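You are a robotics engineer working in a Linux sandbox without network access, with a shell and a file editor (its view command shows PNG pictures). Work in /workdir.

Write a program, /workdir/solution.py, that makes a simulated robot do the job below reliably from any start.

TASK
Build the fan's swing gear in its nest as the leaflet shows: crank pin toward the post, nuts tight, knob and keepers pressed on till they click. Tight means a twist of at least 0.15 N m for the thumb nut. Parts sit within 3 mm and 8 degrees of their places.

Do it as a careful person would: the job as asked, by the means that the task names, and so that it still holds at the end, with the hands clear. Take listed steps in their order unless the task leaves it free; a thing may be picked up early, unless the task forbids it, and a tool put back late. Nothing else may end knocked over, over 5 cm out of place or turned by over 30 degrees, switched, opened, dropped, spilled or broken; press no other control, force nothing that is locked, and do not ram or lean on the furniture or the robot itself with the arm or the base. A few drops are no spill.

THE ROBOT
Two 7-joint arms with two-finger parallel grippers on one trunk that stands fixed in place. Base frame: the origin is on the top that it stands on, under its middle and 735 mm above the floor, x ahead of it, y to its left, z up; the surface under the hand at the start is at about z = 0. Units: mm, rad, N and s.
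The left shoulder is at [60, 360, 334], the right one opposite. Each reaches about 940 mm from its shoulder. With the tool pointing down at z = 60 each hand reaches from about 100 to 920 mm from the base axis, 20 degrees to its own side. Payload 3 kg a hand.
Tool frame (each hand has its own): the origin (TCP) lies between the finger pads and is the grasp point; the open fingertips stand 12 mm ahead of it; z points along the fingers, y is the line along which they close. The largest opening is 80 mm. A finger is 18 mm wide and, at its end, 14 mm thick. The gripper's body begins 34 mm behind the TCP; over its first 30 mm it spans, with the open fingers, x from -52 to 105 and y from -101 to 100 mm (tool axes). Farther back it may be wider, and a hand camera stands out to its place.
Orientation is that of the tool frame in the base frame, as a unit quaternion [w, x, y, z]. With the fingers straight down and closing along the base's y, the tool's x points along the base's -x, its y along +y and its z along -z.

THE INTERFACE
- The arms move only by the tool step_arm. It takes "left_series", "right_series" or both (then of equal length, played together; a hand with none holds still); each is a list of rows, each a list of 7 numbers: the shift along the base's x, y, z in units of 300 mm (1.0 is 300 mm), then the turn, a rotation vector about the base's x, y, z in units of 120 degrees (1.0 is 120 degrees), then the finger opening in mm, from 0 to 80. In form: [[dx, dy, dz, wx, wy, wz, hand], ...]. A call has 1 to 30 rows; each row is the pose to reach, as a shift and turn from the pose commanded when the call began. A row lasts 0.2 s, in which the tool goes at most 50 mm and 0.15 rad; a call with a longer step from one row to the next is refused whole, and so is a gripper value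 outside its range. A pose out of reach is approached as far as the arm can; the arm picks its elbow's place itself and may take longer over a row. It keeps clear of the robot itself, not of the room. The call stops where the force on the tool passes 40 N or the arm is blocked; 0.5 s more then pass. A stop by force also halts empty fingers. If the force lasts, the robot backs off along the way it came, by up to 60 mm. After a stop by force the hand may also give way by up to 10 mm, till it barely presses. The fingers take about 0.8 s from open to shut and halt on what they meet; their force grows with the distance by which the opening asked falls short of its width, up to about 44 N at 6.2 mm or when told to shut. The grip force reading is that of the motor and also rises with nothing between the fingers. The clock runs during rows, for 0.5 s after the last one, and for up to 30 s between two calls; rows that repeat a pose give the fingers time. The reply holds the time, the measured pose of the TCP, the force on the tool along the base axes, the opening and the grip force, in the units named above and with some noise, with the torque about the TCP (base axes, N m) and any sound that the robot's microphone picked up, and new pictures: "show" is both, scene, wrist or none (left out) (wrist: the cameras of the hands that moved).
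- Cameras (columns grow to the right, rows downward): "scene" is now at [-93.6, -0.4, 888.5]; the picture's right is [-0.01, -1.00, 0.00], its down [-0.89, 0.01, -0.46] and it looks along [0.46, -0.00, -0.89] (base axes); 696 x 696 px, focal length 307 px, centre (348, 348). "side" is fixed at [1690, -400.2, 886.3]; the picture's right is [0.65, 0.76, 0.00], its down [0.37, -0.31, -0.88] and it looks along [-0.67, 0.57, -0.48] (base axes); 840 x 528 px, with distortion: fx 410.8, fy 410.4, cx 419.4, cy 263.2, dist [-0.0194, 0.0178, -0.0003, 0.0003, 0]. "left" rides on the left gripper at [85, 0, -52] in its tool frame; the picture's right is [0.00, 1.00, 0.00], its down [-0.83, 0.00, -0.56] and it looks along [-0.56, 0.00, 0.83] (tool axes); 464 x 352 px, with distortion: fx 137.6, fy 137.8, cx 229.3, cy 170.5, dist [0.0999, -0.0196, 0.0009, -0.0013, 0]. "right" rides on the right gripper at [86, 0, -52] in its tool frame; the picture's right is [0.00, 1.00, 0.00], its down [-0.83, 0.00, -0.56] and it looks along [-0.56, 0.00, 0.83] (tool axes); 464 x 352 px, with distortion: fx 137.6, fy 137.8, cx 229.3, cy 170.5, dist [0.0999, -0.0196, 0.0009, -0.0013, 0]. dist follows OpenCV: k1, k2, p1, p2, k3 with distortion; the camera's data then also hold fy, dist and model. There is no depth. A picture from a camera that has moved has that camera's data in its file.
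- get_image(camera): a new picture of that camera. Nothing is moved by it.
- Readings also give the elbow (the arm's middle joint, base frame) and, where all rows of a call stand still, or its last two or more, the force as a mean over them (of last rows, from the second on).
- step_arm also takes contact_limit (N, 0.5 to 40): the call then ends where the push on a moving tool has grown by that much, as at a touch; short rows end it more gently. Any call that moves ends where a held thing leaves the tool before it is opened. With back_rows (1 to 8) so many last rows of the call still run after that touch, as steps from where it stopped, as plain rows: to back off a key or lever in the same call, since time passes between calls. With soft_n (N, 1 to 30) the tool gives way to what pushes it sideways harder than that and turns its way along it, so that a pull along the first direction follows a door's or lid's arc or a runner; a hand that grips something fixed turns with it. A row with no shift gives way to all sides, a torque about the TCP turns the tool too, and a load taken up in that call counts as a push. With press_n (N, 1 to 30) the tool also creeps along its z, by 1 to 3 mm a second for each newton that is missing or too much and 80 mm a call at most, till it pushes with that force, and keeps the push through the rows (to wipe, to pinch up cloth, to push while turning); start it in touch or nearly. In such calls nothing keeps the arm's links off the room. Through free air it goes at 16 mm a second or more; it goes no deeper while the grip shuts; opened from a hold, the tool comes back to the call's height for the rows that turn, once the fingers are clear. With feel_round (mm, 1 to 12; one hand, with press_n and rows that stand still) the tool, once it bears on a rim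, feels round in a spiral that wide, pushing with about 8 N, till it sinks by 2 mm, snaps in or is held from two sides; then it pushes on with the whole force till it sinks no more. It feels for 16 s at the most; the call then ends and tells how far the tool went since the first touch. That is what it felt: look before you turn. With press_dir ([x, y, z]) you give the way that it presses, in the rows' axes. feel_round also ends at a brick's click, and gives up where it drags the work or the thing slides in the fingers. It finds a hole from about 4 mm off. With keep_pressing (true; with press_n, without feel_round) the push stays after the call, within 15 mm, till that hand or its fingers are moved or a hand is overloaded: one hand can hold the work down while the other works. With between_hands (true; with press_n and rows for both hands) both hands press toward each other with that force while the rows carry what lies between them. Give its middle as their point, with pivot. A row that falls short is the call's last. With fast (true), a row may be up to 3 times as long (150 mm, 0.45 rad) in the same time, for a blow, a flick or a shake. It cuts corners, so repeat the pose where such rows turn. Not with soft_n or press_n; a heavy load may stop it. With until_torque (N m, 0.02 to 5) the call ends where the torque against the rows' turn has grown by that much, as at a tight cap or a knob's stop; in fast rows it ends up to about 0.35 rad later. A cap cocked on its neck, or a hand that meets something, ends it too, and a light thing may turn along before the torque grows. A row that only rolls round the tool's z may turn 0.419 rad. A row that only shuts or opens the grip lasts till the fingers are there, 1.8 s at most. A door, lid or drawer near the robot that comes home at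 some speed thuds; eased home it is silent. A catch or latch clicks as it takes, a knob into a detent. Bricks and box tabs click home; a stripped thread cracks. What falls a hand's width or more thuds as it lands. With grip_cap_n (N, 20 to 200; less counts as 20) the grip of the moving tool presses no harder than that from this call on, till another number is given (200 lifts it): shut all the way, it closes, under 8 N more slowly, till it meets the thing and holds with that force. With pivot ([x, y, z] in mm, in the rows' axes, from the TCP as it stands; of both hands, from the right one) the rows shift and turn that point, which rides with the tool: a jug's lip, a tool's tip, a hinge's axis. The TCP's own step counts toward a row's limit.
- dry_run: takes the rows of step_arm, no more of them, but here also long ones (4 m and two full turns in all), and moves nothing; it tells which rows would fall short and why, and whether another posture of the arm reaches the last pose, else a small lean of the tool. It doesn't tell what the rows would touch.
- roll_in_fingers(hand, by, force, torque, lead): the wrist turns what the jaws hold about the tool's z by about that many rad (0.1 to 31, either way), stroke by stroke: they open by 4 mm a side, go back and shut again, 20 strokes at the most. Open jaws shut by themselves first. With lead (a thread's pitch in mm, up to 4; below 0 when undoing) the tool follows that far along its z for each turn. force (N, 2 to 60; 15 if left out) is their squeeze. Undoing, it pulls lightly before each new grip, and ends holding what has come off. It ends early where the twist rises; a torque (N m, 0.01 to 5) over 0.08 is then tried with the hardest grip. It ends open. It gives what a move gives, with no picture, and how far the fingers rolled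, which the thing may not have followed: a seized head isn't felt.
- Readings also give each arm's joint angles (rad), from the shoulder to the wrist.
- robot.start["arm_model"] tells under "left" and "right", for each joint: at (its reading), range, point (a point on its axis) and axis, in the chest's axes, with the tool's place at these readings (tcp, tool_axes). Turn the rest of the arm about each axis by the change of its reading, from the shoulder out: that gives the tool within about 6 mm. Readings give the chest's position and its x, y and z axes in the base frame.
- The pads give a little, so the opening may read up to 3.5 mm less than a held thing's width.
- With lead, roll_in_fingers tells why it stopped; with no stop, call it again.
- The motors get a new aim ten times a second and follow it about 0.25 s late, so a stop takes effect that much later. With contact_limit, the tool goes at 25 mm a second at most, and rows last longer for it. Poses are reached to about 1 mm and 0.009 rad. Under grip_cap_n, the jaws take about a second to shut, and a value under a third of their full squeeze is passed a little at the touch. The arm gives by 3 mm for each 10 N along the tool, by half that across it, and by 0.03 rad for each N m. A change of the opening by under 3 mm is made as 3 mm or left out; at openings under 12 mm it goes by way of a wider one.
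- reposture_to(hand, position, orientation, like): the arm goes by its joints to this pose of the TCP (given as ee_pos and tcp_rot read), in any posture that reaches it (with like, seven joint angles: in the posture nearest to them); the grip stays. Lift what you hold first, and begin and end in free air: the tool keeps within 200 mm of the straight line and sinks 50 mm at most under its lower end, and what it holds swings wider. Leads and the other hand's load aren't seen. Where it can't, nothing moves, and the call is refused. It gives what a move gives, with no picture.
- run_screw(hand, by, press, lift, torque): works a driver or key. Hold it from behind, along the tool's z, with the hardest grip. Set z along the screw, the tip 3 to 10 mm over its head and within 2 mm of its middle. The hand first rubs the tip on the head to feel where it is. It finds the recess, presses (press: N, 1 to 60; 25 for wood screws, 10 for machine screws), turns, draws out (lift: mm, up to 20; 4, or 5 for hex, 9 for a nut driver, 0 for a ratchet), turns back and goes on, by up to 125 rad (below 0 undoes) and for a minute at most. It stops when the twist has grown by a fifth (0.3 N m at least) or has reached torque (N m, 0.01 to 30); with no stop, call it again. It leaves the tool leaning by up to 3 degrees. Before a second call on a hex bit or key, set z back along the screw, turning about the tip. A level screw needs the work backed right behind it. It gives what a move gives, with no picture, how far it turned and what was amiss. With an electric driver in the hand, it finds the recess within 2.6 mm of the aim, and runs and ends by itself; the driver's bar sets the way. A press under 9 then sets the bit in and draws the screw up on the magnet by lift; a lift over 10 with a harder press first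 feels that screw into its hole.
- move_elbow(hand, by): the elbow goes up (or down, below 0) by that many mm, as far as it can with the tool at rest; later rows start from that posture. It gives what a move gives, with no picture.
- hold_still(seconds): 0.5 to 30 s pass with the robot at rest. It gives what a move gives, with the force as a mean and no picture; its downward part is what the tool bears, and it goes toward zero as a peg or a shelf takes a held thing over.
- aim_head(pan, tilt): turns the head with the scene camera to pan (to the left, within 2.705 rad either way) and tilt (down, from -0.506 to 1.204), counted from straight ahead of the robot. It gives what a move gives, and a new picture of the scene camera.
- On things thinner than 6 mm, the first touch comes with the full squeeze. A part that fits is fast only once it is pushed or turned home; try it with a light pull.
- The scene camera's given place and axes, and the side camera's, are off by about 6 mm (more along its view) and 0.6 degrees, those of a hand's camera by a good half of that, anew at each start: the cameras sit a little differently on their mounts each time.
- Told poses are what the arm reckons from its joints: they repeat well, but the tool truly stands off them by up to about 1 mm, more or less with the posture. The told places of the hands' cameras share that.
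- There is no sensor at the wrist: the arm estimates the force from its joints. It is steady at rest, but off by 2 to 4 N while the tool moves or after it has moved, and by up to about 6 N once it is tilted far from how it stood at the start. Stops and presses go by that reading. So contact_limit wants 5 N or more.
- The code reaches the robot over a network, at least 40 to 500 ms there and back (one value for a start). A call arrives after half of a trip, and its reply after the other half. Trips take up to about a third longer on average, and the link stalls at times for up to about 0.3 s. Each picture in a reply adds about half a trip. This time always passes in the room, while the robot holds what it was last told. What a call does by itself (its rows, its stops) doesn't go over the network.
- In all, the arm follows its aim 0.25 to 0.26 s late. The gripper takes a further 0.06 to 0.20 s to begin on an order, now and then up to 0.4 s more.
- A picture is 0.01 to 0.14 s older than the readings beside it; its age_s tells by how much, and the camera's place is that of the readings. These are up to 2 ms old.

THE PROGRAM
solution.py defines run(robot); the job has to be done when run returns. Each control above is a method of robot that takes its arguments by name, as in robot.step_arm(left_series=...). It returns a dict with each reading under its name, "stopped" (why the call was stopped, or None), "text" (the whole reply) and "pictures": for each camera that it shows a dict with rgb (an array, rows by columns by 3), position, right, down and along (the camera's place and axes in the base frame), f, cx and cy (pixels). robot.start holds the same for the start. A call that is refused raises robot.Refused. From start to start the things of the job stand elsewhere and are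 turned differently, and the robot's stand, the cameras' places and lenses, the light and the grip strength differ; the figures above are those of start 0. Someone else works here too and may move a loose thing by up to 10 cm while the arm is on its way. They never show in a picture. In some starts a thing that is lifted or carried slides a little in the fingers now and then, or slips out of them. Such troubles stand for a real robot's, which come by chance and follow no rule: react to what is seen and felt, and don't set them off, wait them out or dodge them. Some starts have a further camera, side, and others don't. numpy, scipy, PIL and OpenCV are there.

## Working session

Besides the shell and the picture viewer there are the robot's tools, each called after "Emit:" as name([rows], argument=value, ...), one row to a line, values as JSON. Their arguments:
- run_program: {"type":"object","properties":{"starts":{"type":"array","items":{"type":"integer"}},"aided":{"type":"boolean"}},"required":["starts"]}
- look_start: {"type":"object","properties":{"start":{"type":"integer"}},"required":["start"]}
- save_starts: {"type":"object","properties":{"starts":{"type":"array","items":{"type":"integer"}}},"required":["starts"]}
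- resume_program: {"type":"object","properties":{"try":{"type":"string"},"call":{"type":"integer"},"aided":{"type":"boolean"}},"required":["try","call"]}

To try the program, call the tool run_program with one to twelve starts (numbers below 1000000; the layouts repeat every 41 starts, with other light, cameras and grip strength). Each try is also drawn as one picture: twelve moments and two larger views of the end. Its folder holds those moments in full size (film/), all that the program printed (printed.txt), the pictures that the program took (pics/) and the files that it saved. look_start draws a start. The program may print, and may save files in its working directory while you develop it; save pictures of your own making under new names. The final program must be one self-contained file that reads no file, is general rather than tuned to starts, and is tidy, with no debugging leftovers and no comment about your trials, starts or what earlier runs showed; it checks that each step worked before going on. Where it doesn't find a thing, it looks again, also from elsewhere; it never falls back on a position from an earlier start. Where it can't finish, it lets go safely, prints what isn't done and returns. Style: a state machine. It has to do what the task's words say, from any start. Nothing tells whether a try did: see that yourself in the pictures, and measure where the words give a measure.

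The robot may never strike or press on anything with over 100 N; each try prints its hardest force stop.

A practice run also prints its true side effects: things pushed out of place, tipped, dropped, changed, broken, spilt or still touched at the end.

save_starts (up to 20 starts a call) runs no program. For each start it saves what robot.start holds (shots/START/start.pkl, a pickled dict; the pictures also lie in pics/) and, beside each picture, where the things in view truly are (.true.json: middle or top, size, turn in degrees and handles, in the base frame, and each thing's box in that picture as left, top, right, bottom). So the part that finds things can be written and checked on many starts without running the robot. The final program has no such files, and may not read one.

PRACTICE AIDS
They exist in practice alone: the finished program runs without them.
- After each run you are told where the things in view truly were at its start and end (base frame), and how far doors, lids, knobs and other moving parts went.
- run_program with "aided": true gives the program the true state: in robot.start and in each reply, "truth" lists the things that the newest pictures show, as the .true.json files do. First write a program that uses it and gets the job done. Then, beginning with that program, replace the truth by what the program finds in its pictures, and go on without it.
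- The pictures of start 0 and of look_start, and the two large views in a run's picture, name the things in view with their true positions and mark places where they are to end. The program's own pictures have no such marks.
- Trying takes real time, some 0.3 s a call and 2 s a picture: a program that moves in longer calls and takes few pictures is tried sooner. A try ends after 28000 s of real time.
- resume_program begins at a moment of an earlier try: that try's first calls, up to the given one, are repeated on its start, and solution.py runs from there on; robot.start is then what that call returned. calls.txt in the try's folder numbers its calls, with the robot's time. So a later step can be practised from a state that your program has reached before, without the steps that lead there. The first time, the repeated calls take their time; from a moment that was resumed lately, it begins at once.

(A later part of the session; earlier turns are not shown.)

```bash
cd /workdir; cat src/35_parts.py src/40_arm.py
```

```text
# ---------------------------------------------------------------- the parts
# The board's frame has its origin in the middle of the board's top; the case's frame is the same while
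# the case sits in its nest. The post is toward -y. Each round part has its axis along its own z.

BOARD_TOP, WALL_Y = 12.0, -660.0
SPINDLE_Y, AXLE_Y, CRANK_Y, POST_Y, SLOT_Y, STUD_X, CRANK_THROW = 32.0, 6.0, -24.0, -88.0, 51.4, 41.0, 7.0
SIDES = (1, -1)

CASE = Shape(
    Box((-29, 29), (-53, 63), (0, 12), holes=[(0, y, 2.7) for y in (SPINDLE_Y, AXLE_Y, CRANK_Y)]),
    Box((-29, 29), (-53, -50), (12, 26)), Box((-29, 29), (60, 63), (12, 26)), Box((-11, 11), (-99, -53), (0, 8)),
    Cylinder(6, 8, 52, (0, POST_Y)), Cylinder(2.9, 52, 66, (0, POST_Y)),
    *[Box((26 * s, 29 * s), y, (12, top)) for s in SIDES
      for y, top in (((-53, 46.9), 26), ((46.9, 55.9), 17.2), ((55.9, 63), 26))],
    *[Cylinder(r, z0, z1, (STUD_X * s, 0)) for s in SIDES for r, z0, z1 in ((8, 0, 45), (2.7, 45, 61))])
FIXTURES = [
    Shape(Box((-20, 20), (63.5, 77), (0, 10)), Box((-15, 15), (-113, -99.5), (0, 10)),
          *[Box((29.5 * s, 43 * s), y, (0, 10)) for s in SIDES for y in ((-50, -18), (8, 40))]),
    Shape(*[Box((x - 1.5, x + 1.5), (158, 182), (0, 15)) for x in (-88, -31)]),
    *[Shape(Box((x - 13, x + 13), (y - 13, y + 13), (0, 9))) for x, y in ((-90, 250), (-90, 320), (30, 240))],
    Shape(*[Box((-32, -18), (y - 4, y + 4), (0, 8)) for y in (-178.5, -221.5)]),
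    Shape(Cylinder(3.7, 0, 3.5, (-100, -170)))]
BOARD = Shape(Box((-160, 160), (-420, 420), (-BOARD_TOP, 0)))
BOARD_SIDES = Shape(Box((-160, 160), (-420, 420), (-30, -7)))
LABEL = Shape(Box((-159, -137), (-57, 57), (-1, 0)))
TABLE = Box((-410, 300), (WALL_Y + 8, 515), (-100, 200))
LEAFLET, LEAFLET_PLACE = Shape(Box((0, 200), (-228, 228), (0, 305))), Pose((171, 0, -BOARD_TOP), rot_y(rad(29)))


class Kind:
    """A kind of part.

    grip is the point that goes between the pads and width what they close on; spare lists the height and
    width of other places by which it can be taken. entry is how far above its
    seat the part first meets anything, and proud how far above it rests till it is screwed or pressed on.
    sides are the headings from which it can be gripped (None: any), and fits the turns about its z that
    leave it looking the same (None: any). tilt is how its z leans when it rests on the bare board, and
    home is its pose in its holder.
    """

    def __init__(self, name, colour, solids, grip, width, entry, proud=0, sides=None, fits=None, two_ended=False,
                 tilt=0, home=None, spare=()):
        self.name, self.colour, self.shape = name, colour, Shape(*solids)
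        self.grip, self.width, self.entry, self.proud = vec(*grip), width, entry, proud
        self.sides, self.fits, self.two_ended, self.tilt, self.home = sides, fits, two_ended, rad(tilt), home
        self.spare, self.flip = spare, Pose().turned(rot_y(np.pi), self.shape.centre)
        self.height = np.ptp(self.shape.creases[0][:, 2])
        self.girth = np.sort(np.ptp(self.shape.creases[0], axis=0))[1]


ALONG_X, ALONG_Y = rot_y(np.pi / 2), rot_z(-np.pi / 2)
SHAFT = Kind('worm shaft', 'grey', [Cylinder(6.8, -47, -31.5), Cylinder(3.8, -31.5, 36), Cylinder(5.5, -24, 24)],
             (0, 0, -41), 14, 11, tilt=90, home=Pose((-60, 170, 14), ALONG_X), spare=[(0, 11)])
AXLE = Kind('idler axle', 'brass', [Cylinder(2.7, 0, 38.6)],
            (0, 0, 30), 5.5, 9, two_ended=True, tilt=90, home=Pose((-90, 320, 0)), spare=[(19, 5.5), (39, 5.5)])
SPINDLE = Kind('clutch spindle', 'grey',
               [Cylinder(2.7, 0, 9), Cylinder(7.7, 9, 15), Cylinder(3.9, 15, 54.5), Cylinder(2.7, 54.5, 63)],
               (0, 0, 42), 8, 9, tilt=90, home=Pose((-90, 250, 0)), spare=[(12, 15.4), (29, 8), (52, 8)])
IDLER = Kind('idler gear', 'red', [Cylinder(18, 0, 6.2, bore=2.9), Cylinder(8.1, 6.2, 22.3, bore=2.9)],
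             (0, 0, 18), 16, 30, spare=[(3, 35.5)])
CRANK = Kind('crank gear', 'grey',
             [Cylinder(2.7, 0, 16), Cylinder(22.2, 16, 22), Cylinder(5.8, 22, 39.5), Cylinder(10.9, 39.5, 49.5),
              Cylinder(2.7, 49.5, 63.3, (CRANK_THROW, 0))],
             (0, 0, 43.5), 22, 15, fits=[0], tilt=39, spare=[(19, 44)])
WORM_GEAR = Kind('worm gear', 'green', [Cylinder(14.1, 0, 6.1, bore=3.9), Cylinder(7.6, 6.1, 15.6, bore=3.9)],
                 (0, 0, 14), 15, 48, spare=[(3, 28)])
SPRING = Kind('clutch spring', 'grey', [Cylinder(6.1, 0, 9.7, bore=4.7)], (0, 0, 8), 12.5, 32, two_ended=True)
LID = Kind('lid', 'grey',
           [Box((-63, 53), (-29, 29), (19, 22), holes=[(-SPINDLE_Y, 0, 4.6), (-CRANK_Y, 0, 11.7)]),
            Box((-63, -60), (-29, 29), (0, 19)), Box((50, 53), (-29, 29), (0, 19)),
            *[Box((-63, 53), (26 * s, 29 * s), (0, 19)) for s in SIDES],
            *[Box((-7, 7), (29 * s, 36 * s), (19, 22)) for s in SIDES],
            *[Cylinder(9, 19, 22, (0, STUD_X * s), bore=4.1) for s in SIDES]],
           (-23, 0, 13), 58, 21, sides=[0, 180], fits=[0])
NUT = Kind('thumb nut', 'brass', [Cylinder(6, 0, 4, bore=3.4), Cylinder(12.6, 4, 13, bore=3.4)],
           (0, 0, 9), 24.5, 13, proud=6.5)
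LINK = Kind('link', 'grey',
            [Box((-23.5, 23.5), (-6, 6), (0, 5)), *[Cylinder(7.5, 0, 5, (28.5 * s, 0), bore=3.8) for s in SIDES]],
            (0, 0, 4.5), 12, 14, sides=[0, 180], fits=[0, 180], two_ended=True, home=Pose((-25, -200, 8), ALONG_Y))
KNOB = Kind('pull knob', 'grey', [Cylinder(10, 0, 6, bore=3), Cylinder(10, 6, 17), Cylinder(9, 17, 18)],
            (0, 0, 13), 20, 9, proud=2.5)
KEEPER = Kind('keeper', 'blue', [Cylinder(6.5, 0, 6, bore=3), Cylinder(6.5, 6, 11), Cylinder(5.5, 11, 12)],
              (0, 0, 8), 13, 9, proud=2)

# The leaflet's steps: each part and its seat in the case's frame.
STEPS = [(SHAFT, Pose((0, SLOT_Y, 21), ALONG_X)),
         (AXLE, Pose((0, AXLE_Y, 3))), (SPINDLE, Pose((0, SPINDLE_Y, 3))),
         (IDLER, Pose((0, AXLE_Y, 12))),
         (CRANK, Pose((0, CRANK_Y, 3), ALONG_Y)), (WORM_GEAR, Pose((0, SPINDLE_Y, 18))),
         (SPRING, Pose((0, SPINDLE_Y, 34))),
         (LID, Pose((0, 0, 26), ALONG_Y)),
         (NUT, Pose((STUD_X, 0, 48))), (NUT, Pose((-STUD_X, 0, 48))),
         (LINK, Pose((0, (CRANK_Y - CRANK_THROW + POST_Y) / 2, 52.3), ALONG_Y)),
         (KNOB, Pose((0, SPINDLE_Y, 57.5))),
         (KEEPER, Pose((0, CRANK_Y - CRANK_THROW, 57.3))), (KEEPER, Pose((0, POST_Y, 57.3)))]


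class Part(Body):
    def __init__(self, kind, pose):
        super().__init__(kind.shape, pose, kind.colour)
        self.kind = kind

    def lies_at(self, pose):
        return np.linalg.norm(self.centre - pose(self.shape.centre)) < 3 and angle_between(self.pose.axis, pose.axis) < rad(8)


# ---------------------------------------------------------------- moving the arms

REST = vec(0.1, -0.35, 0, 2.05, 0, 1.45, 0)
WITHDRAWN = vec(0.3, -0.55, 0, 1.4, 0, 1.9, 0)
# The robot keeps its arms out of these spheres round its mast and the backs of its two feet.
KEEP_OUT = np.vstack([np.linspace((0, 0, 0), (-110, 0, 900), 19), (10, 0, 40), (0, 360, 73), (0, -360, 73)])
KEEP_OUT_RADII = np.r_[np.full(19, 44.0), 70.0, 103.0, 103.0]
FOOT_RADIUS, FOOT_HEIGHT = 100.0, 165.0
OWN_GAP, OTHER_GAP = 30.0, 45.0
ROOM_GAPS = np.where(np.arange(len(RADII)) < HAND_FROM, 24.0, 12.0)
SAFE_HEIGHT, LOW_HEIGHT = 100.0, 30.0


class Arm:
    """One arm: straight moves, changes of posture, and what room it has for them."""

    def __init__(self, cell, hand):
        self.cell, self.robot, self.hand = cell, cell.robot, hand
        self.aim = self.tool
        self.opening = 80.0
        self.load = np.zeros((0, 3))

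    def reading(self, name):
        return self.cell.reply[f'{self.hand}_{name}']

    @property
    def tool(self):
        w, x, y, z = self.reading('tcp_rot')
        return Pose(self.reading('ee_pos'), Rotation.from_quat([x, y, z, w]).as_matrix())

    @property
    def q(self):
        return vec(*self.reading('joint angles'))

    @property
    def width(self):
        return self.reading('grip_width')

    @property
    def force(self):  #DEV
        return vec(*self.reading('ft_force'))  #DEV
  #DEV
    @property  #DEV
    def twist(self):
        return self.reading('moment')[2]

    @property
    def other(self):
        return self.cell.arms[OTHER[self.hand]]

    # -- room

    def room(self, q, other_q=None):
        """What is left, in mm, beyond the gaps to be kept from the robot, the wall and the leaflet."""
        q = np.atleast_2d(q)
        spheres = arm_spheres(self.hand, q)
        far, far_radii = spheres[:, WRIST_FROM:], RADII[WRIST_FROM:]
        moving, radii = spheres[:, ELBOW_FROM - 8:], RADII[ELBOW_FROM - 8:]
        other = arm_spheres(OTHER[self.hand], self.other.q if other_q is None else other_q)
        from_foot = np.hypot(far[..., 0] - SHOULDER[0], np.abs(far[..., 1]) + SHOULDER[1]) - FOOT_RADIUS
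        foot = np.hypot(np.maximum(from_foot, 0), np.maximum(far[..., 2] - FOOT_HEIGHT, 0)) - far_radii
        gaps = [sphere_gap(spheres[:, :ELBOW_FROM], RADII[:ELBOW_FROM], far, far_radii) - OWN_GAP,
                sphere_gap(moving, radii, other, RADII) - OTHER_GAP,
                sphere_gap(moving, radii, KEEP_OUT, KEEP_OUT_RADII), foot.min(1),
                (self.cell.surroundings(moving) - radii - ROOM_GAPS[ELBOW_FROM - 8:]).min(1),
                (spheres[:, ELBOW_FROM:HAND_FROM, 2] - RADII[ELBOW_FROM:HAND_FROM]).min(1) - 60]
        return np.min(gaps, 0)

    def room_alone(self, q):
        return self.room(q, WITHDRAWN)

    def awkwardness(self, q, room):
        """Low for postures with the elbow up, far from joint ends, obstacles and a stretched arm."""
        q = np.atleast_2d(q)
        margins = np.minimum(q - JOINT_LOW, JOINT_HIGH - q)
        sideways = np.abs(link_frames(q)['upper'][1][:, 2, 1])
        return (3 * sideways + 0.25 * np.abs(q[:, 2]) + 0.25 * np.abs(q[:, 4]) + 1.5 * (np.abs(q[:, 4]) > 1.5) + 0.05 * np.abs(q[:, 6] + 0.8)
                + 3 * np.maximum(1 - margins / 0.25, 0).sum(1) + 2 * np.maximum(1 - room / 25, 0)
                + 3 * np.maximum(1.1 - q[:, 3], 0))

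    def outward(self, tool):
        return unit((tool.p - SHOULDER * MIRROR[self.hand]) * (1, 1, 0))

    def way_up(self, q, tool, rise):
        """The tool poses that lead up from a posture, and the posture at their end; None if there is no way.

        Close to its own foot the arm has to swerve outward, or set the hand upright, once it is above the low parts.
        """
        swerves = [[tool.raised(LOW_HEIGHT), Pose(tool.p + UP * rise + self.outward(tool) * by, R)]
                   for R, by in product((tool.R, tool_pose(tool.p, tool_yaw(tool)).R), (35, 70))]
        least_room = min(self.room_alone(q)[0], 0) - 4
        for way in [[tool.raised(rise)]] + (swerves if rise > LOW_HEIGHT else []):
            path = [q]
            for pose in way:
                path = None if path is None else follow(self.hand, path[-1], pose)
                if path is not None and (joint_margin(path).min() < 0.015 or self.room_alone(path).min() < least_room):
                    path = None
            if path is not None:
                return way, path[-1]
        return None

    def posture_for(self, tool, rise=0.0):
        """The handiest way to come down to a pose from `rise` above it: (cost, posture up there), or None."""
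        q = postures(self.hand, tool, 0.08)
        q = q[(joint_margin(q) > 0.04) & (q[:, 3] > 0.65) & (np.abs(q[:, 2]) < 1.7)]
        if not len(q):
            return None
        room = self.room_alone(q)
        cost = self.awkwardness(q, room) + 0.12 * np.linalg.norm(q - self.q, axis=1)
        cost += np.select([room > 0, room > -6], [0, 6], np.inf)
        found = self.way_up(q[cost.argmin()], tool, rise) if np.isfinite(cost.min()) else None
        return found and (max(cost.min() - 0.6, 0) + 0.5 * (len(found[0]) - 1), found[1])

    # -- straight moves

    def rows(self, goal, step, hold, opening):
        shift, turn = goal.p - self.aim.p, rot_log(goal.R @ self.aim.R.T)
        count = int(np.clip(np.ceil(max(np.linalg.norm(shift) / step, np.linalg.norm(turn) / 0.12)), 1, 30 - hold))
        parts = np.minimum(np.arange(1, count + hold + 1) / count, 1)
        return [[*(shift * s / 300).tolist(), *(turn * s / np.radians(120)).tolist(), float(opening)] for s in parts]

    def play(self, rows, goal, **options):
        reply = self.cell.note(self.robot.step_arm(**{f'{self.hand}_series': rows}, **options))
        arrived = not reply['stopped'] and 'out of reach' not in reply['text']
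        self.aim = goal if arrived and 'press_n' not in options else self.tool
        return arrived

    def move(self, goal, step=25.0, hold=0, opening=None, **options):
        """Moves straight to a pose. Returns whether the arm got there without a stop."""
        if opening is not None:
            self.opening = float(np.clip(opening, 0, 80))
        return self.play(self.rows(goal, step, hold, self.opening), goal, **options)

    def go(self, goal, step=25.0, slack=8.0, **options):
        """A straight move through free air."""
        self.move(goal, step, **options)
        if self.cell.reply['stopped'] or np.linalg.norm(self.aim.p - goal.p) > slack:
            raise Trouble(f'the {self.hand} arm did not get through: {self.cell.reply["stopped"] or "out of reach"}')

    def set_opening(self, opening):
        self.move(self.aim, opening=opening)

    def turn(self, angle, about, **options):
        """Turns the tool round an upright line, anticlockwise from above."""
        pieces = int(abs(angle) / 1.5) + 1
        for _ in range(pieces):
            if not self.move(self.aim.turned(rot_z(angle / pieces), about), hold=2, **options):
                break

    def wind_back(self, stroke, about):
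        """Turns the wrist back far enough for a clockwise stroke."""
        middle = (JOINT_LOW[6] + JOINT_HIGH[6]) / 2
        self.turn(max(stroke / 2 - (middle - self.q[6]) * MIRROR[self.hand][1], 0), about)

    def press(self, force, rows, **options):
        self.move(self.aim, hold=rows, press_n=force, press_dir=[0, 0, -1], **options)

    def roll(self, angle, torque, lead):
        """Turns what the fingers hold along a thread. Returns the angle, and whether the twist rose to the torque."""
        reply = self.cell.note(self.robot.roll_in_fingers(hand=self.hand, by=angle, force=20, torque=torque, lead=lead))
        self.aim, self.opening = self.tool, self.width
        return reply.get('fingers rolled', 0), 'twist' in (reply['stopped'] or '')

    # -- changes of posture

    def outline(self, q):
        """Points round the hand and what it holds, for one or many postures."""
        p, R = forward(self.hand, q)
        points = np.vstack([self.load, hand_corners(self.opening)])
        return p[..., None, :] + points @ np.swapaxes(R, -1, -2)

    def lowest(self, q):
        return self.outline(q)[..., 2].min(-1)

    def is_free(self, q):
        return q[3] > 0.7 and joint_margin(q) > 0.05 and self.lowest(q) >= SAFE_HEIGHT and self.room(q)[0] >= 0

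    def swing_is_free(self, a, b):
        """Whether the joints can run evenly from a to b with the hand and its load above the parts."""
        path = np.linspace(a, b, int(np.abs(b - a).max() / 0.06) + 3)
        p = forward(self.hand, path)[0]
        if np.linalg.norm(np.cross(p - p[0], unit(p[-1] - p[0])), axis=1).max() > 180:
            return False
        low = self.lowest(path)
        if p[:, 2].min() < p[[0, -1], 2].min() - 35 or low.min() < min(SAFE_HEIGHT, low[0], low[-1]) - 6:
            return False
        room = self.room(path)
        return room.min() >= min(0, room[0], room[-1]) - 3

    def route(self, goal):
        """A chain of free swings to a posture, with as small a detour as can be found."""
        if self.swing_is_free(self.q, goal):
            return [goal]
        random = np.random.default_rng(0)
        for size in np.linspace(0.1, 0.8, 150):
            q = self.q + (goal - self.q) * random.uniform(0.25, 0.75)
            q = q + size * ((REST - q) * random.random(7) + random.normal(0, 0.15, 7))
            if self.is_free(q) and self.swing_is_free(self.q, q) and self.swing_is_free(q, goal):
                return [q, goal]
        return self.long_route(goal, random)

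    def long_route(self, goal, random):
        """A chain of free swings, found by growing a random tree from each end."""
        trees = [[[self.q]], [[goal]]]
        for attempt in range(3000):
            own, other = trees[attempt % 2], trees[1 - attempt % 2]
            chain = own[random.integers(len(own))]
            toward = REST if random.random() < 0.6 else other[random.integers(len(other))][-1]
            q = chain[-1] + (toward - chain[-1]) * random.random() * (random.random(7) < 0.7)
            q = np.clip(q + random.normal(0, random.choice([0.05, 0.2, 0.5]), 7), JOINT_LOW + 0.1, JOINT_HIGH - 0.1)
            if self.is_free(q) and self.swing_is_free(chain[-1], q):
                own.append(chain + [q])
                match = min(other, key=lambda branch: np.linalg.norm(branch[-1] - q))
                if self.swing_is_free(q, match[-1]):
                    whole = own[-1] + match[::-1]
                    return self.shortened(whole[::-1] if attempt % 2 else whole)
        raise Trouble(f'no way for the {self.hand} arm')

    def shortened(self, chain):
        stops, at = [], 0
        while at < len(chain) - 1:
            at = next((i for i in range(len(chain) - 1, at + 1, -1) if self.swing_is_free(chain[at], chain[i])), at + 1)
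            stops.append(chain[at])
        return stops

    def swing_straight(self, q):
        """One even run of the joints. Where room is scarce the robot takes it only in pieces or as a straight move."""
        p, R = forward(self.hand, q)
        x, y, z, w = Rotation.from_matrix(R).as_quat().tolist()
        try:
            reply = self.cell.note(self.robot.reposture_to(
                hand=self.hand, position=p.tolist(), orientation=[w, x, y, z], like=q.tolist()))
        except self.robot.Refused:
            if np.abs(q - self.q).max() < 0.4 and np.linalg.norm(p - self.tool.p) < 130:
                return self.go(Pose(p, R))
            self.swing_straight((self.q + q) / 2)
            return self.swing_straight(q)
        self.aim = self.tool if reply['stopped'] else Pose(p, R)
        if reply['stopped']:
            raise Trouble(f'the {self.hand} arm was stopped: {reply["stopped"]}')

    def swing(self, goal, slack=0.03):
        """Goes by the joints to a posture."""
        if np.abs(goal - self.q).max() > slack:
            for q in self.route(goal):
                self.swing_straight(q)

    def rise(self):
        """Lifts the hand and what it holds above everything on the table."""
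        missing = SAFE_HEIGHT - self.lowest(self.q)
        if missing > 3:
            top, found = self.aim.raised(missing), self.way_up(self.q, self.aim, missing)
            for pose in found[0] if found else [top]:
                self.go(pose, slack=np.inf)
            if top.p[2] - self.aim.p[2] > 8:
                self.go(top.shifted(70 * self.outward(top)), slack=20)

    def come_down(self, tool, above, **options):
        """Goes from the safe height to some way above a pose."""
        if np.linalg.norm((tool.p - self.aim.p)[:2]) > 15 and above < LOW_HEIGHT:
            self.go(tool.raised(LOW_HEIGHT), **options)
        self.go(tool.raised(above), 15, hold=1, **options)

    def withdraw(self):
        self.rise()
        self.swing(WITHDRAWN, 0.15)

    def travel(self, goal):
        """Goes to a posture over the table, after the other arm has made way."""
        self.other.withdraw()
        self.rise()
        self.swing(goal)
```

```bash
cd /workdir; cat src/50_vision.py src/60_cell.py
```

```text
# ---------------------------------------------------------------- pictures

def nudge(x):
    """A small change of pose from a shift in mm and a turn in rad."""
    return Pose(x[:3], rot_vec(x[3:6]))


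def camera_pose(data):
    axes = np.stack([data['right'], data['down'], data['along']], 1)
    return Pose(data['position'], Rotation.from_matrix(axes).as_matrix())


def ramp(x, low, high):
    return np.clip((x - low) / (high - low), 0, 1)


# How much a pixel has of a colour, from its log(red / green) and log(blue / green) less those of the board.
TINTS = {'grey': lambda r, b: ramp(0.35 * b - r, 0, 0.2) * ramp(0.35 * b - r, 0.5, 0.36),
         'red': lambda r, b: ramp(r + 0.25 * b, 0.25, 0.55),
         'green': lambda r, b: ramp(-r, 0.2, 0.5) * ramp(b, 0.35, 0.15),
         'blue': lambda r, b: ramp(b, 0.35, 0.6),
         'brass': lambda r, b: ramp(-b, 0.15, 0.55) * ramp(r, -0.25, -0.05)}


class Lens:
    """A hand camera: where it is told to sit on the tool, and the correction found for that."""

    def __init__(self, data, tool):
        self.on_tool = tool.inv() @ camera_pose(data)
        self.correction = Pose()
        self.board_chroma = np.zeros(2)


class Picture:
    """A hand camera's picture, with the tool pose and the opening at which it was taken."""

    def __init__(self, data, lens, opening):
        self.data, self.lens, self.opening = data, lens, opening
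        self.rgb = np.asarray(data['rgb'], np.float32)
        self.told = camera_pose(data)
        self.tool = self.told @ lens.on_tool.inv()

    @property
    def camera(self):
        return self.told @ self.lens.correction

    def pixels(self, seen):
        """Pixels of points in the camera's frame."""
        data = self.data
        depth = np.maximum(seen[..., 2], 1e-3)
        x, y = np.clip(seen[..., 0] / depth, -2, 2), np.clip(seen[..., 1] / depth, -2, 2)
        k1, k2, p1, p2, k3 = data.get('dist', np.zeros(5))
        r2 = np.minimum(x * x + y * y, 4.5)
        radial = 1 + r2 * (k1 + r2 * (k2 + r2 * k3))
        u = x * radial + 2 * p1 * x * y + p2 * (r2 + 2 * x * x)
        v = y * radial + p1 * (r2 + 2 * y * y) + 2 * p2 * x * y
        return np.stack([data['cx'] + data['f'] * u, data['cy'] + data.get('fy', data['f']) * v], -1)

    def project(self, points):
        return self.pixels(self.camera.inv()(points))

    def cast(self, pixels, height):
        """The points at a height that the pixels look at."""
        data, camera = self.data, self.camera
        matrix = np.array([[data['f'], 0, data['cx']], [0, data.get('fy', data['f']), data['cy']], [0, 0, 1]])
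        flat = cv2.undistortPoints(np.reshape(pixels, (-1, 1, 2)).astype(float), matrix, vec(*data['dist']))[:, 0]
        rays = np.c_[flat, np.ones(len(flat))] @ camera.R.T
        return camera.p + rays * (height - camera.p[2]) / np.minimum(rays[:, 2:], -0.02)

    def sample(self, pixels, image=None):
        image = self.rgb if image is None else image
        flat = pixels.reshape(-1, pixels.shape[-2], 2).astype(np.float32)
        values = cv2.remap(image, flat, None, cv2.INTER_CUBIC, borderMode=cv2.BORDER_REPLICATE)
        return values.reshape(pixels.shape[:-1] + image.shape[2:])

    @cached_property
    def usable(self):
        """The pixels that show neither the gripper nor the picture's rim."""
        mask = np.zeros(self.rgb.shape[:2], np.uint8)
        for box in hand_solids(self.opening)[3:]:
            hull = cv2.convexHull(self.project(self.tool(box.grid(8))).round().astype(np.int32))
            cv2.fillConvexPoly(mask, hull, 1)
        mask[int(self.project(self.tool((20, 0, -34)))[1]) - 4:] = 1
        mask[[0, -1]] = mask[:, [0, -1]] = 1
        return cv2.dilate(mask, np.ones((5, 5), np.uint8)) == 0

    def indices(self, pixels):
        rows, columns = self.rgb.shape[:2]
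        whole = np.clip(pixels, 0, (columns - 1, rows - 1)).round().astype(int)
        return whole[..., 1], whole[..., 0]

    def shows(self, pixels):
        return self.usable[self.indices(pixels)]

    @cached_property
    def chroma(self):
        logs = np.log(cv2.GaussianBlur(self.rgb, (0, 0), 0.6) + 4)
        return logs[..., ::2] - logs[..., 1:2]

    def tint(self, colour):
        return TINTS[colour](*np.moveaxis(self.chroma - self.lens.board_chroma, -1, 0)).astype(np.float32)

    def silhouette(self, *bodies, holes=True):
        """The pixels that some bodies cover."""
        mask = np.zeros(self.rgb.shape[:2], np.uint8)
        for body in bodies:
            to_camera = self.camera.inv() @ body.pose
            for solid in body.shape.solids:
                loops = [to_camera(loop) for loop in (solid.hull, *(peepholes(solid, to_camera.inv().p) if holes else ()))]
                loops = [self.pixels(loop[loop[:, 2] > 2]) for loop in loops]
                cv2.fillPoly(mask, [cv2.convexHull(np.int32(8 * loop)) for loop in loops if len(loop)], 1, shift=3)
        return mask

    def shadow_of(self, bodies):
        """The pixels in which large bodies hide the table."""
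        rows, columns = self.rgb.shape[:2]
        ground = self.cast(np.mgrid[2:rows:4, 2:columns:4][::-1].transpose(1, 2, 0), 0.0)
        hidden = np.any([body.hides(ground, self.camera.p) for body in bodies], 0)
        return cv2.resize(np.uint8(hidden).reshape(-1, (columns + 1) // 4), (columns, rows), interpolation=cv2.INTER_NEAREST)

    def visible_edges(self, body, others=()):
        """Points and tangents, in the body's frame, of the edges that this picture shows of it."""
        eye = self.camera.p
        points, tangents = body.shape.edges(body.pose.inv()(eye))
        world = body.pose(points)
        keep = self.shows(self.project(world))
        for blocker in (body, *others):
            keep[keep] = ~blocker.hides(world[keep], eye)
        return points[keep], tangents[keep]

    @cached_property
    def edge_maps(self):
        """For eight directions, how clearly an edge runs that way at or next to each pixel."""
        smooth = cv2.GaussianBlur(self.rgb, (0, 0), 0.6)
        du, dv = (cv2.Sobel(smooth, cv2.CV_32F, *order, ksize=1) for order in ((1, 0), (0, 1)))
        across = [contrast(dv * np.cos(a) - du * np.sin(a)) for a in np.arange(8) * np.pi / 8]
        maps = [np.clip((across[i] - across[(i + 4) % 8] - 3) / 12, 0, 1).astype(np.float32) for i in range(8)]
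        return np.array([(cv2.GaussianBlur(m, (0, 0), 0.8) - 0.3) * self.usable for m in maps])

    def edge_scores(self, points, tangents, shifts):
        """How well model edges, given in the base frame, meet the picture's edges for each shift."""
        scores = []
        for some in np.array_split(shifts, len(shifts) * len(points) // 300000 + 1):
            pixels = self.project(points + some[:, None])
            along = self.project(points + 0.5 * tangents + some[:, None]) - pixels
            direction = np.round(np.arctan2(along[..., 1], along[..., 0]) * 8 / np.pi).astype(int) % 8
            scores.append(self.edge_maps[(direction, *self.indices(pixels))].sum(1))
        return np.concatenate(scores)

    def edge_match(self, body, shifts, others=(), every=1):
        points, tangents = self.visible_edges(body, others)
        return self.edge_scores(body.pose(points[::every]), tangents[::every] @ body.pose.R.T, shifts)

    def find_edges(self, pixels, normals, reach):
        """How far along its normal each pixel is from an edge, and how distinct that edge is."""
        steps = np.arange(-reach - 1.5, reach + 1.6, 0.5)
        line = pixels[:, None] + steps[:, None] * normals[:, None]
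        sideways = normals[:, None, ::-1] * (1, -1)
        profile = np.mean([self.sample(line + s * sideways) for s in (-1, 0, 1)], 0)
        strength = contrast(profile[:, 2:] - profile[:, :-2])
        left, middle, right = strength[:, :-2], strength[:, 1:-1], strength[:, 2:]
        steps = steps[2:-2]
        score = np.where((middle >= left) & (middle > right), middle, 0) * np.exp(-0.7 * (steps / reach) ** 2)
        rows, best = np.arange(len(pixels)), score.argmax(1)
        left, middle, right = left[rows, best], middle[rows, best], right[rows, best]
        offset = steps[best] + 0.25 * np.clip((left - right) / np.minimum(left + right - 2 * middle, -1e-6), -1, 1)
        return offset, np.where(score[rows, best] > 0, np.clip((middle - 4) / 10, 0, 1), 0)


def contrast(slope):
    """The size of a colour difference, with changes of hue counted more than those of brightness."""
    hue = slope - slope.mean(-1, keepdims=True)
    return np.sqrt((slope ** 2).mean(-1) + 3 * (hue ** 2).mean(-1))


def lattice(x, y, z, step):
    """Shifts up to x, y and z either way."""
    axes = [np.arange(-(size // step), size // step + 1) * step for size in (x, y, z)]
    return np.stack(np.meshgrid(*axes), -1).reshape(-1, 3).astype(float)


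def normals_of(pixels_of, points, tangents):
    along = unit(pixels_of(points + 0.2 * tangents) - pixels_of(points - 0.2 * tangents))
    return along[:, ::-1] * (1, -1)


def fit_edges(views, spread, reaches=(5, 3.5, 2.5, 1.5, 1.5)):
    """Fits parameters, starting from zero, so that model edges lie on the pictures' edges.

    A view is (picture, points, tangents, place): place(x) is the model's pose in the camera's frame.
    spread is how far each parameter is expected to be off. Returns the parameters and the share of the
    model's edges that was found in the pictures.
    """
    spread = np.asarray(spread, float)
    free = np.flatnonzero(spread > 0)
    x, support = np.zeros(len(spread)), 0.0
    views = [view for view in views if len(view[1])]
    for reach in reaches if views else ():
        slopes, offsets, weights = [], [], []
        for picture, points, tangents, place in views:
            pose = place(x)
            pixels = picture.pixels(pose(points))
            normals = normals_of(lambda p: picture.pixels(pose(p)), points, tangents)
            offset, weight = picture.find_edges(pixels, normals, reach)
            moved = [picture.pixels(place(x + 1e-3 * spread * (np.arange(len(x)) == i))(points)) for i in free]
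            slopes.append((((np.array(moved) - pixels) * normals).sum(-1) / 1e-3).T)
            offsets.append(offset)
            weights.append(weight)
        slopes, offsets, weights = np.vstack(slopes), np.concatenate(offsets), np.concatenate(weights)
        step = np.zeros(len(free))
        for scale in (1.0, 0.6, 0.35, 0.35):
            trust = weights / (1 + ((offsets - slopes @ step) / (scale * reach)) ** 2) ** 2
            step = np.linalg.solve(slopes.T @ (trust[:, None] * slopes) + np.eye(len(free)),
                                   slopes.T @ (trust * offsets) - x[free] / spread[free])
        x[free] += step * spread[free]
        support = float(np.mean(weights * (np.abs(offsets - slopes @ step) < 0.9)))
    return x, support


def fit_body(body, pictures, spread, others=(), axes=np.eye(3), reaches=(4, 3, 2, 1.5, 1.5)):
    """The pose at which a body best meets the pictures' edges, and the share of its edges found there.

    spread gives how far it may be shifted along, and turned about, the given axes.
    """
    def moved(x):
        return body.pose.turned(rot_vec(axes @ x[3:]), body.centre).shifted(axes @ x[:3])

    views = [(picture, *picture.visible_edges(body, others), lambda x, to=picture.camera.inv(): to @ moved(x))
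             for picture in pictures]
    x, support = fit_edges(views, spread, reaches)
    return moved(x), support


# ---------------------------------------------------------------- what is where

SIGHT, CLOSE_SIGHT = rad(28), rad(10)
VIEW_LEANS = rad(np.arange(-35, 36, 7))
LOOK_HEIGHT = 50.0
HANDY_YAW = {'left': rad(-40), 'right': rad(40)}
FOOT = Shape(Cylinder(74, 0, 400), Box((-150, 30), (-103, 103), (0, 18)), Box((-130, 0), (-85, 85), (0, 100)))
TRUNK = [Body(FOOT, Pose(SHOULDER * (1, side, 0))) for side in SIDES]
TRUNK.append(Body(Shape(Cylinder(53, 0, 70), Box((-150, 70), (-32, 32), (70, 500))), Pose()))


class Cell:
    """The robot and everything known about the table."""

    def __init__(self, robot):
        self.robot, self.reply = robot, robot.start
        self.arms = {hand: Arm(self, hand) for hand in HANDS}
        self.lenses = {hand: Lens(robot.start['pictures'][hand], self.arms[hand].tool) for hand in HANDS}
        self.board = Pose((330, 0, BOARD_TOP))
        self.case = Body(CASE, self.board)
        self.loose, self.fitted = [], []
        self.active = 'left'
        self.clicked = 0

    def note(self, reply):
        """Keeps a move's readings, and counts the parts that were heard to click on and not to pop off again."""
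        self.reply = reply
        heard = str(reply.get('heard'))
        self.clicked += heard.count('snap') + heard.count('click') - heard.count('pop')
        return reply

    def surroundings(self, points):
        """The distance to the leaflet and to the wall beside the table."""
        return np.minimum(self.leaflet().distance(points), points[..., 1] - self.board.p[1] - WALL_Y)

    def leaflet(self):
        return Body(LEAFLET, self.board @ LEAFLET_PLACE, 'any')

    def fixtures(self):
        return [Body(shape, self.board, 'wood') for shape in FIXTURES] + [Body(LABEL, self.board)]

    def scenery(self):
        return TRUNK + [self.leaflet()]

    def things(self, *but):
        return [body for body in (self.case, *self.fixtures(), *self.loose, *self.fitted) if body not in but]

    def ground(self, points):
        """The height of the board or table under some points."""
        on_board = (np.abs(self.board.inv()(points)[..., :2]) < (160, 420)).all(-1)
        return self.board.p[2] - BOARD_TOP * ~on_board

    def by_the_edge(self, body):
        return np.ptp(self.ground(body.points)) > 0

    def crowding(self, tool, opening, bodies, margin):
        """A cost for how near the hand comes to things on its way down to a pose; None if it would touch."""
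        points = tool(hand_points(opening))
        points = points[points[:, 2] < SAFE_HEIGHT]
        if not len(points):
            return 0.0
        if min(Body(BOARD, self.board).distance(points).min(), points[:, 2].min() - self.board.p[2] + BOARD_TOP) < 0.8:
            return None
        swept = np.vstack([points + UP * up for up in (0, 5, 10, 16, 23, 31, 40, 50)])
        swept = swept[swept[:, 2] < SAFE_HEIGHT]
        gaps = vec(*[body.gap(swept if isinstance(body, Part) else points, 10)
                     for body in (*bodies, Body(BOARD_SIDES, self.board), self.leaflet())])
        return None if gaps.min() < 1.2 else 1.5 * ((1 - gaps / 10) ** 2).sum() + 3 * max(margin - gaps.min(), 0)

    def travel(self, hand, posture):
        self.active = hand
        self.arms[hand].travel(posture)

    def hover(self, point, yaws, above, opening):
        """Brings the handiest hand, fingers down, to some way above a point. Returns its pose at the point."""
        def reach(option):
            found = self.arms[option[0]].posture_for(option[1], SAFE_HEIGHT + FINGERTIP - point[2])
            return found and (found[0], (*option, found[1]))

        found = cheapest([(0.4 * (hand != self.active) + 0.15 * abs(wrap(yaw - HANDY_YAW[hand])), (hand, tool_pose(point, yaw)))
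                          for hand, yaw in product(HANDS, yaws)], reach)
        if found is None:
            raise Trouble(f'no hand reaches {point.round()}')
        hand, tool, posture = found[1]
        self.travel(hand, posture)
        self.arms[hand].set_opening(opening)
        self.arms[hand].come_down(tool, above, contact_limit=12)
        return tool

    def photo(self, hand):
        data = self.robot.get_image(camera=hand)['pictures'][hand]
        return Picture(data, self.lenses[hand], self.arms[hand].width)

    def viewpoint(self, hand, point, distance, yaw, lean, sight):
        """The tool pose from which the camera sees a point at the angle `sight` from the fingers' direction."""
        tool = tool_pose((0, 0, 0), yaw, lean)
        return tool.shifted(point - tool(self.lenses[hand].on_tool.p + distance * vec(-np.sin(sight), 0, np.cos(sight))))

    def clears(self, tool):
        """Whether the open hand stays well above everything near it."""
        points = tool(hand_points(80)[::3])
        for body in self.things():
            near = np.linalg.norm((points - body.centre)[:, :2], axis=1) < body.shape.radius + 20
            if (points[near, 2] < body.points[:, 2].max() + 15).any():
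                return False
        return True

    def look_at(self, point, distance, slant, sight=SIGHT, floor=SAFE_HEIGHT, hands=HANDS, yaw=None, unlike=()):
        """Takes a picture of a point at a slant from the vertical, from another side than some earlier ones."""
        others = [body for body in self.things() + self.scenery() if body.distance(point) > 6] + [Body(BOARD, self.board)]
        options = []
        for hand, heading, lean, farther in product(hands, rad(np.arange(-180, 180, 15)), VIEW_LEANS, range(0, 200, 15)):
            tool = self.viewpoint(hand, point, distance + farther, heading, lean, sight)
            eye = tool(self.lenses[hand].on_tool.p)
            cost = 2 * abs(sight - lean - slant) + farther / 50 + 0.6 * (hand != self.active)
            cost += 0.15 * abs(wrap(heading - HANDY_YAW[hand])) if yaw is None else 2 * abs(wrap(heading - yaw))
            cost += sum(4 * max(0, 0.9 - angle_between(unit(eye - point), unit(old.camera.p - point))) for old in unlike)
            if tool(hand_corners(80))[:, 2].min() >= floor:
                options.append((cost, (hand, tool, eye)))

        def reach(option):
            hand, tool, eye = option
            rise = max(SAFE_HEIGHT - tool(hand_corners(80))[:, 2].min(), 0)
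            found = self.clears(tool) and self.arms[hand].posture_for(tool, rise)
            if found:
                hidden = any(body.hides(point[None] - 3 * UP, eye)[0] for body in others)
                return found[0] + 3 * hidden, (hand, found[1], tool)

        found = cheapest(options, reach)
        if found is None:
            raise NoView(f'no view of {point.round()}')
        hand, posture, tool = found[1]
        self.travel(hand, posture)
        arm = self.arms[hand]
        if arm.opening < 70 or np.linalg.norm(arm.aim.p - tool.p) > 3:
            arm.come_down(tool, 0, opening=80, slack=40)
        return self.photo(hand)

    # -- the case, and the cameras' errors

    def find_case(self, picture):
        """Searches a picture from high above for the case. Returns whether it is there."""
        shifts, found = lattice(130, 220, 0, 3.5), []
        for yaw in rad([-12, -6, 0, 6, 12]):
            case = Body(CASE, Pose(self.board.p, rot_z(yaw)))
            scores = picture.edge_match(case, shifts, every=8)
            found.append((scores.max(), case.pose.shifted(shifts[scores.argmax()])))
        pose, support = fit_body(Body(CASE, max(found, key=lambda f: f[0])[1]), [picture], (4, 4, 0, 0, 0, 0.06))
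        if support > 0.4:
            self.board = self.case.pose = pose
        return support > 0.4

    def bare_board(self, picture):
        """The chroma of the board round the case."""
        pixels = picture.project(self.board(lattice(130, 200, 0, 8)))
        return picture.chroma[picture.indices(pixels)][picture.shows(pixels)]

    def calibrate(self, pictures):
        """Finds the case's place and each camera's error from pictures taken all round the case."""
        slopes, shifts, offsets = [], lattice(12, 12, 16, 2), []
        for picture in pictures:
            offsets.append(shifts[picture.edge_match(self.case, shifts, self.fixtures(), 5).argmax()])
            slopes.append(np.hstack([np.eye(3)] + [-picture.told.R * (picture.lens is lens) for lens in self.lenses.values()]))
        prior = np.diag(1 / vec(10, 10, 0.5, 4, 4, 8, 4, 4, 8))
        x = np.linalg.lstsq(np.vstack(slopes + [prior]), np.concatenate(offsets + [np.zeros(9)]), rcond=None)[0]
        self.board = self.case.pose = self.case.pose.shifted(x[:3])
        for lens, shift in zip(self.lenses.values(), x[3:].reshape(2, 3)):
            lens.correction = lens.correction.shifted(shift)

        def place(x, picture, index):
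            first = 6 + 6 * list(self.lenses.values()).index(picture.lens)
            camera = picture.told.shifted(x[18 + 3 * index:][:3]) @ picture.lens.correction @ nudge(x[first:first + 6])
            return camera.inv() @ self.case.pose @ nudge(x)

        views = [(picture, *picture.visible_edges(self.case, self.fixtures()), partial(place, picture=picture, index=i))
                 for i, picture in enumerate(pictures)]
        spread = [2, 2, 0.5, 0, 0, 0.02] + [2, 2, 3, 0.007, 0.007, 0.007] * 2 + [0.25] * 3 * len(pictures)
        x, support = fit_edges(views, spread, (3, 2.5, 2, 1.5, 1.5, 1.5))
        self.board = self.case.pose = self.case.pose @ nudge(x)
        for lens, error in zip(self.lenses.values(), x[6:18].reshape(2, 6)):
            lens.correction = lens.correction @ nudge(error)
            lens.board_chroma = np.median(np.vstack(
                [self.bare_board(picture) for picture in pictures if picture.lens is lens]), 0)
        return support
```

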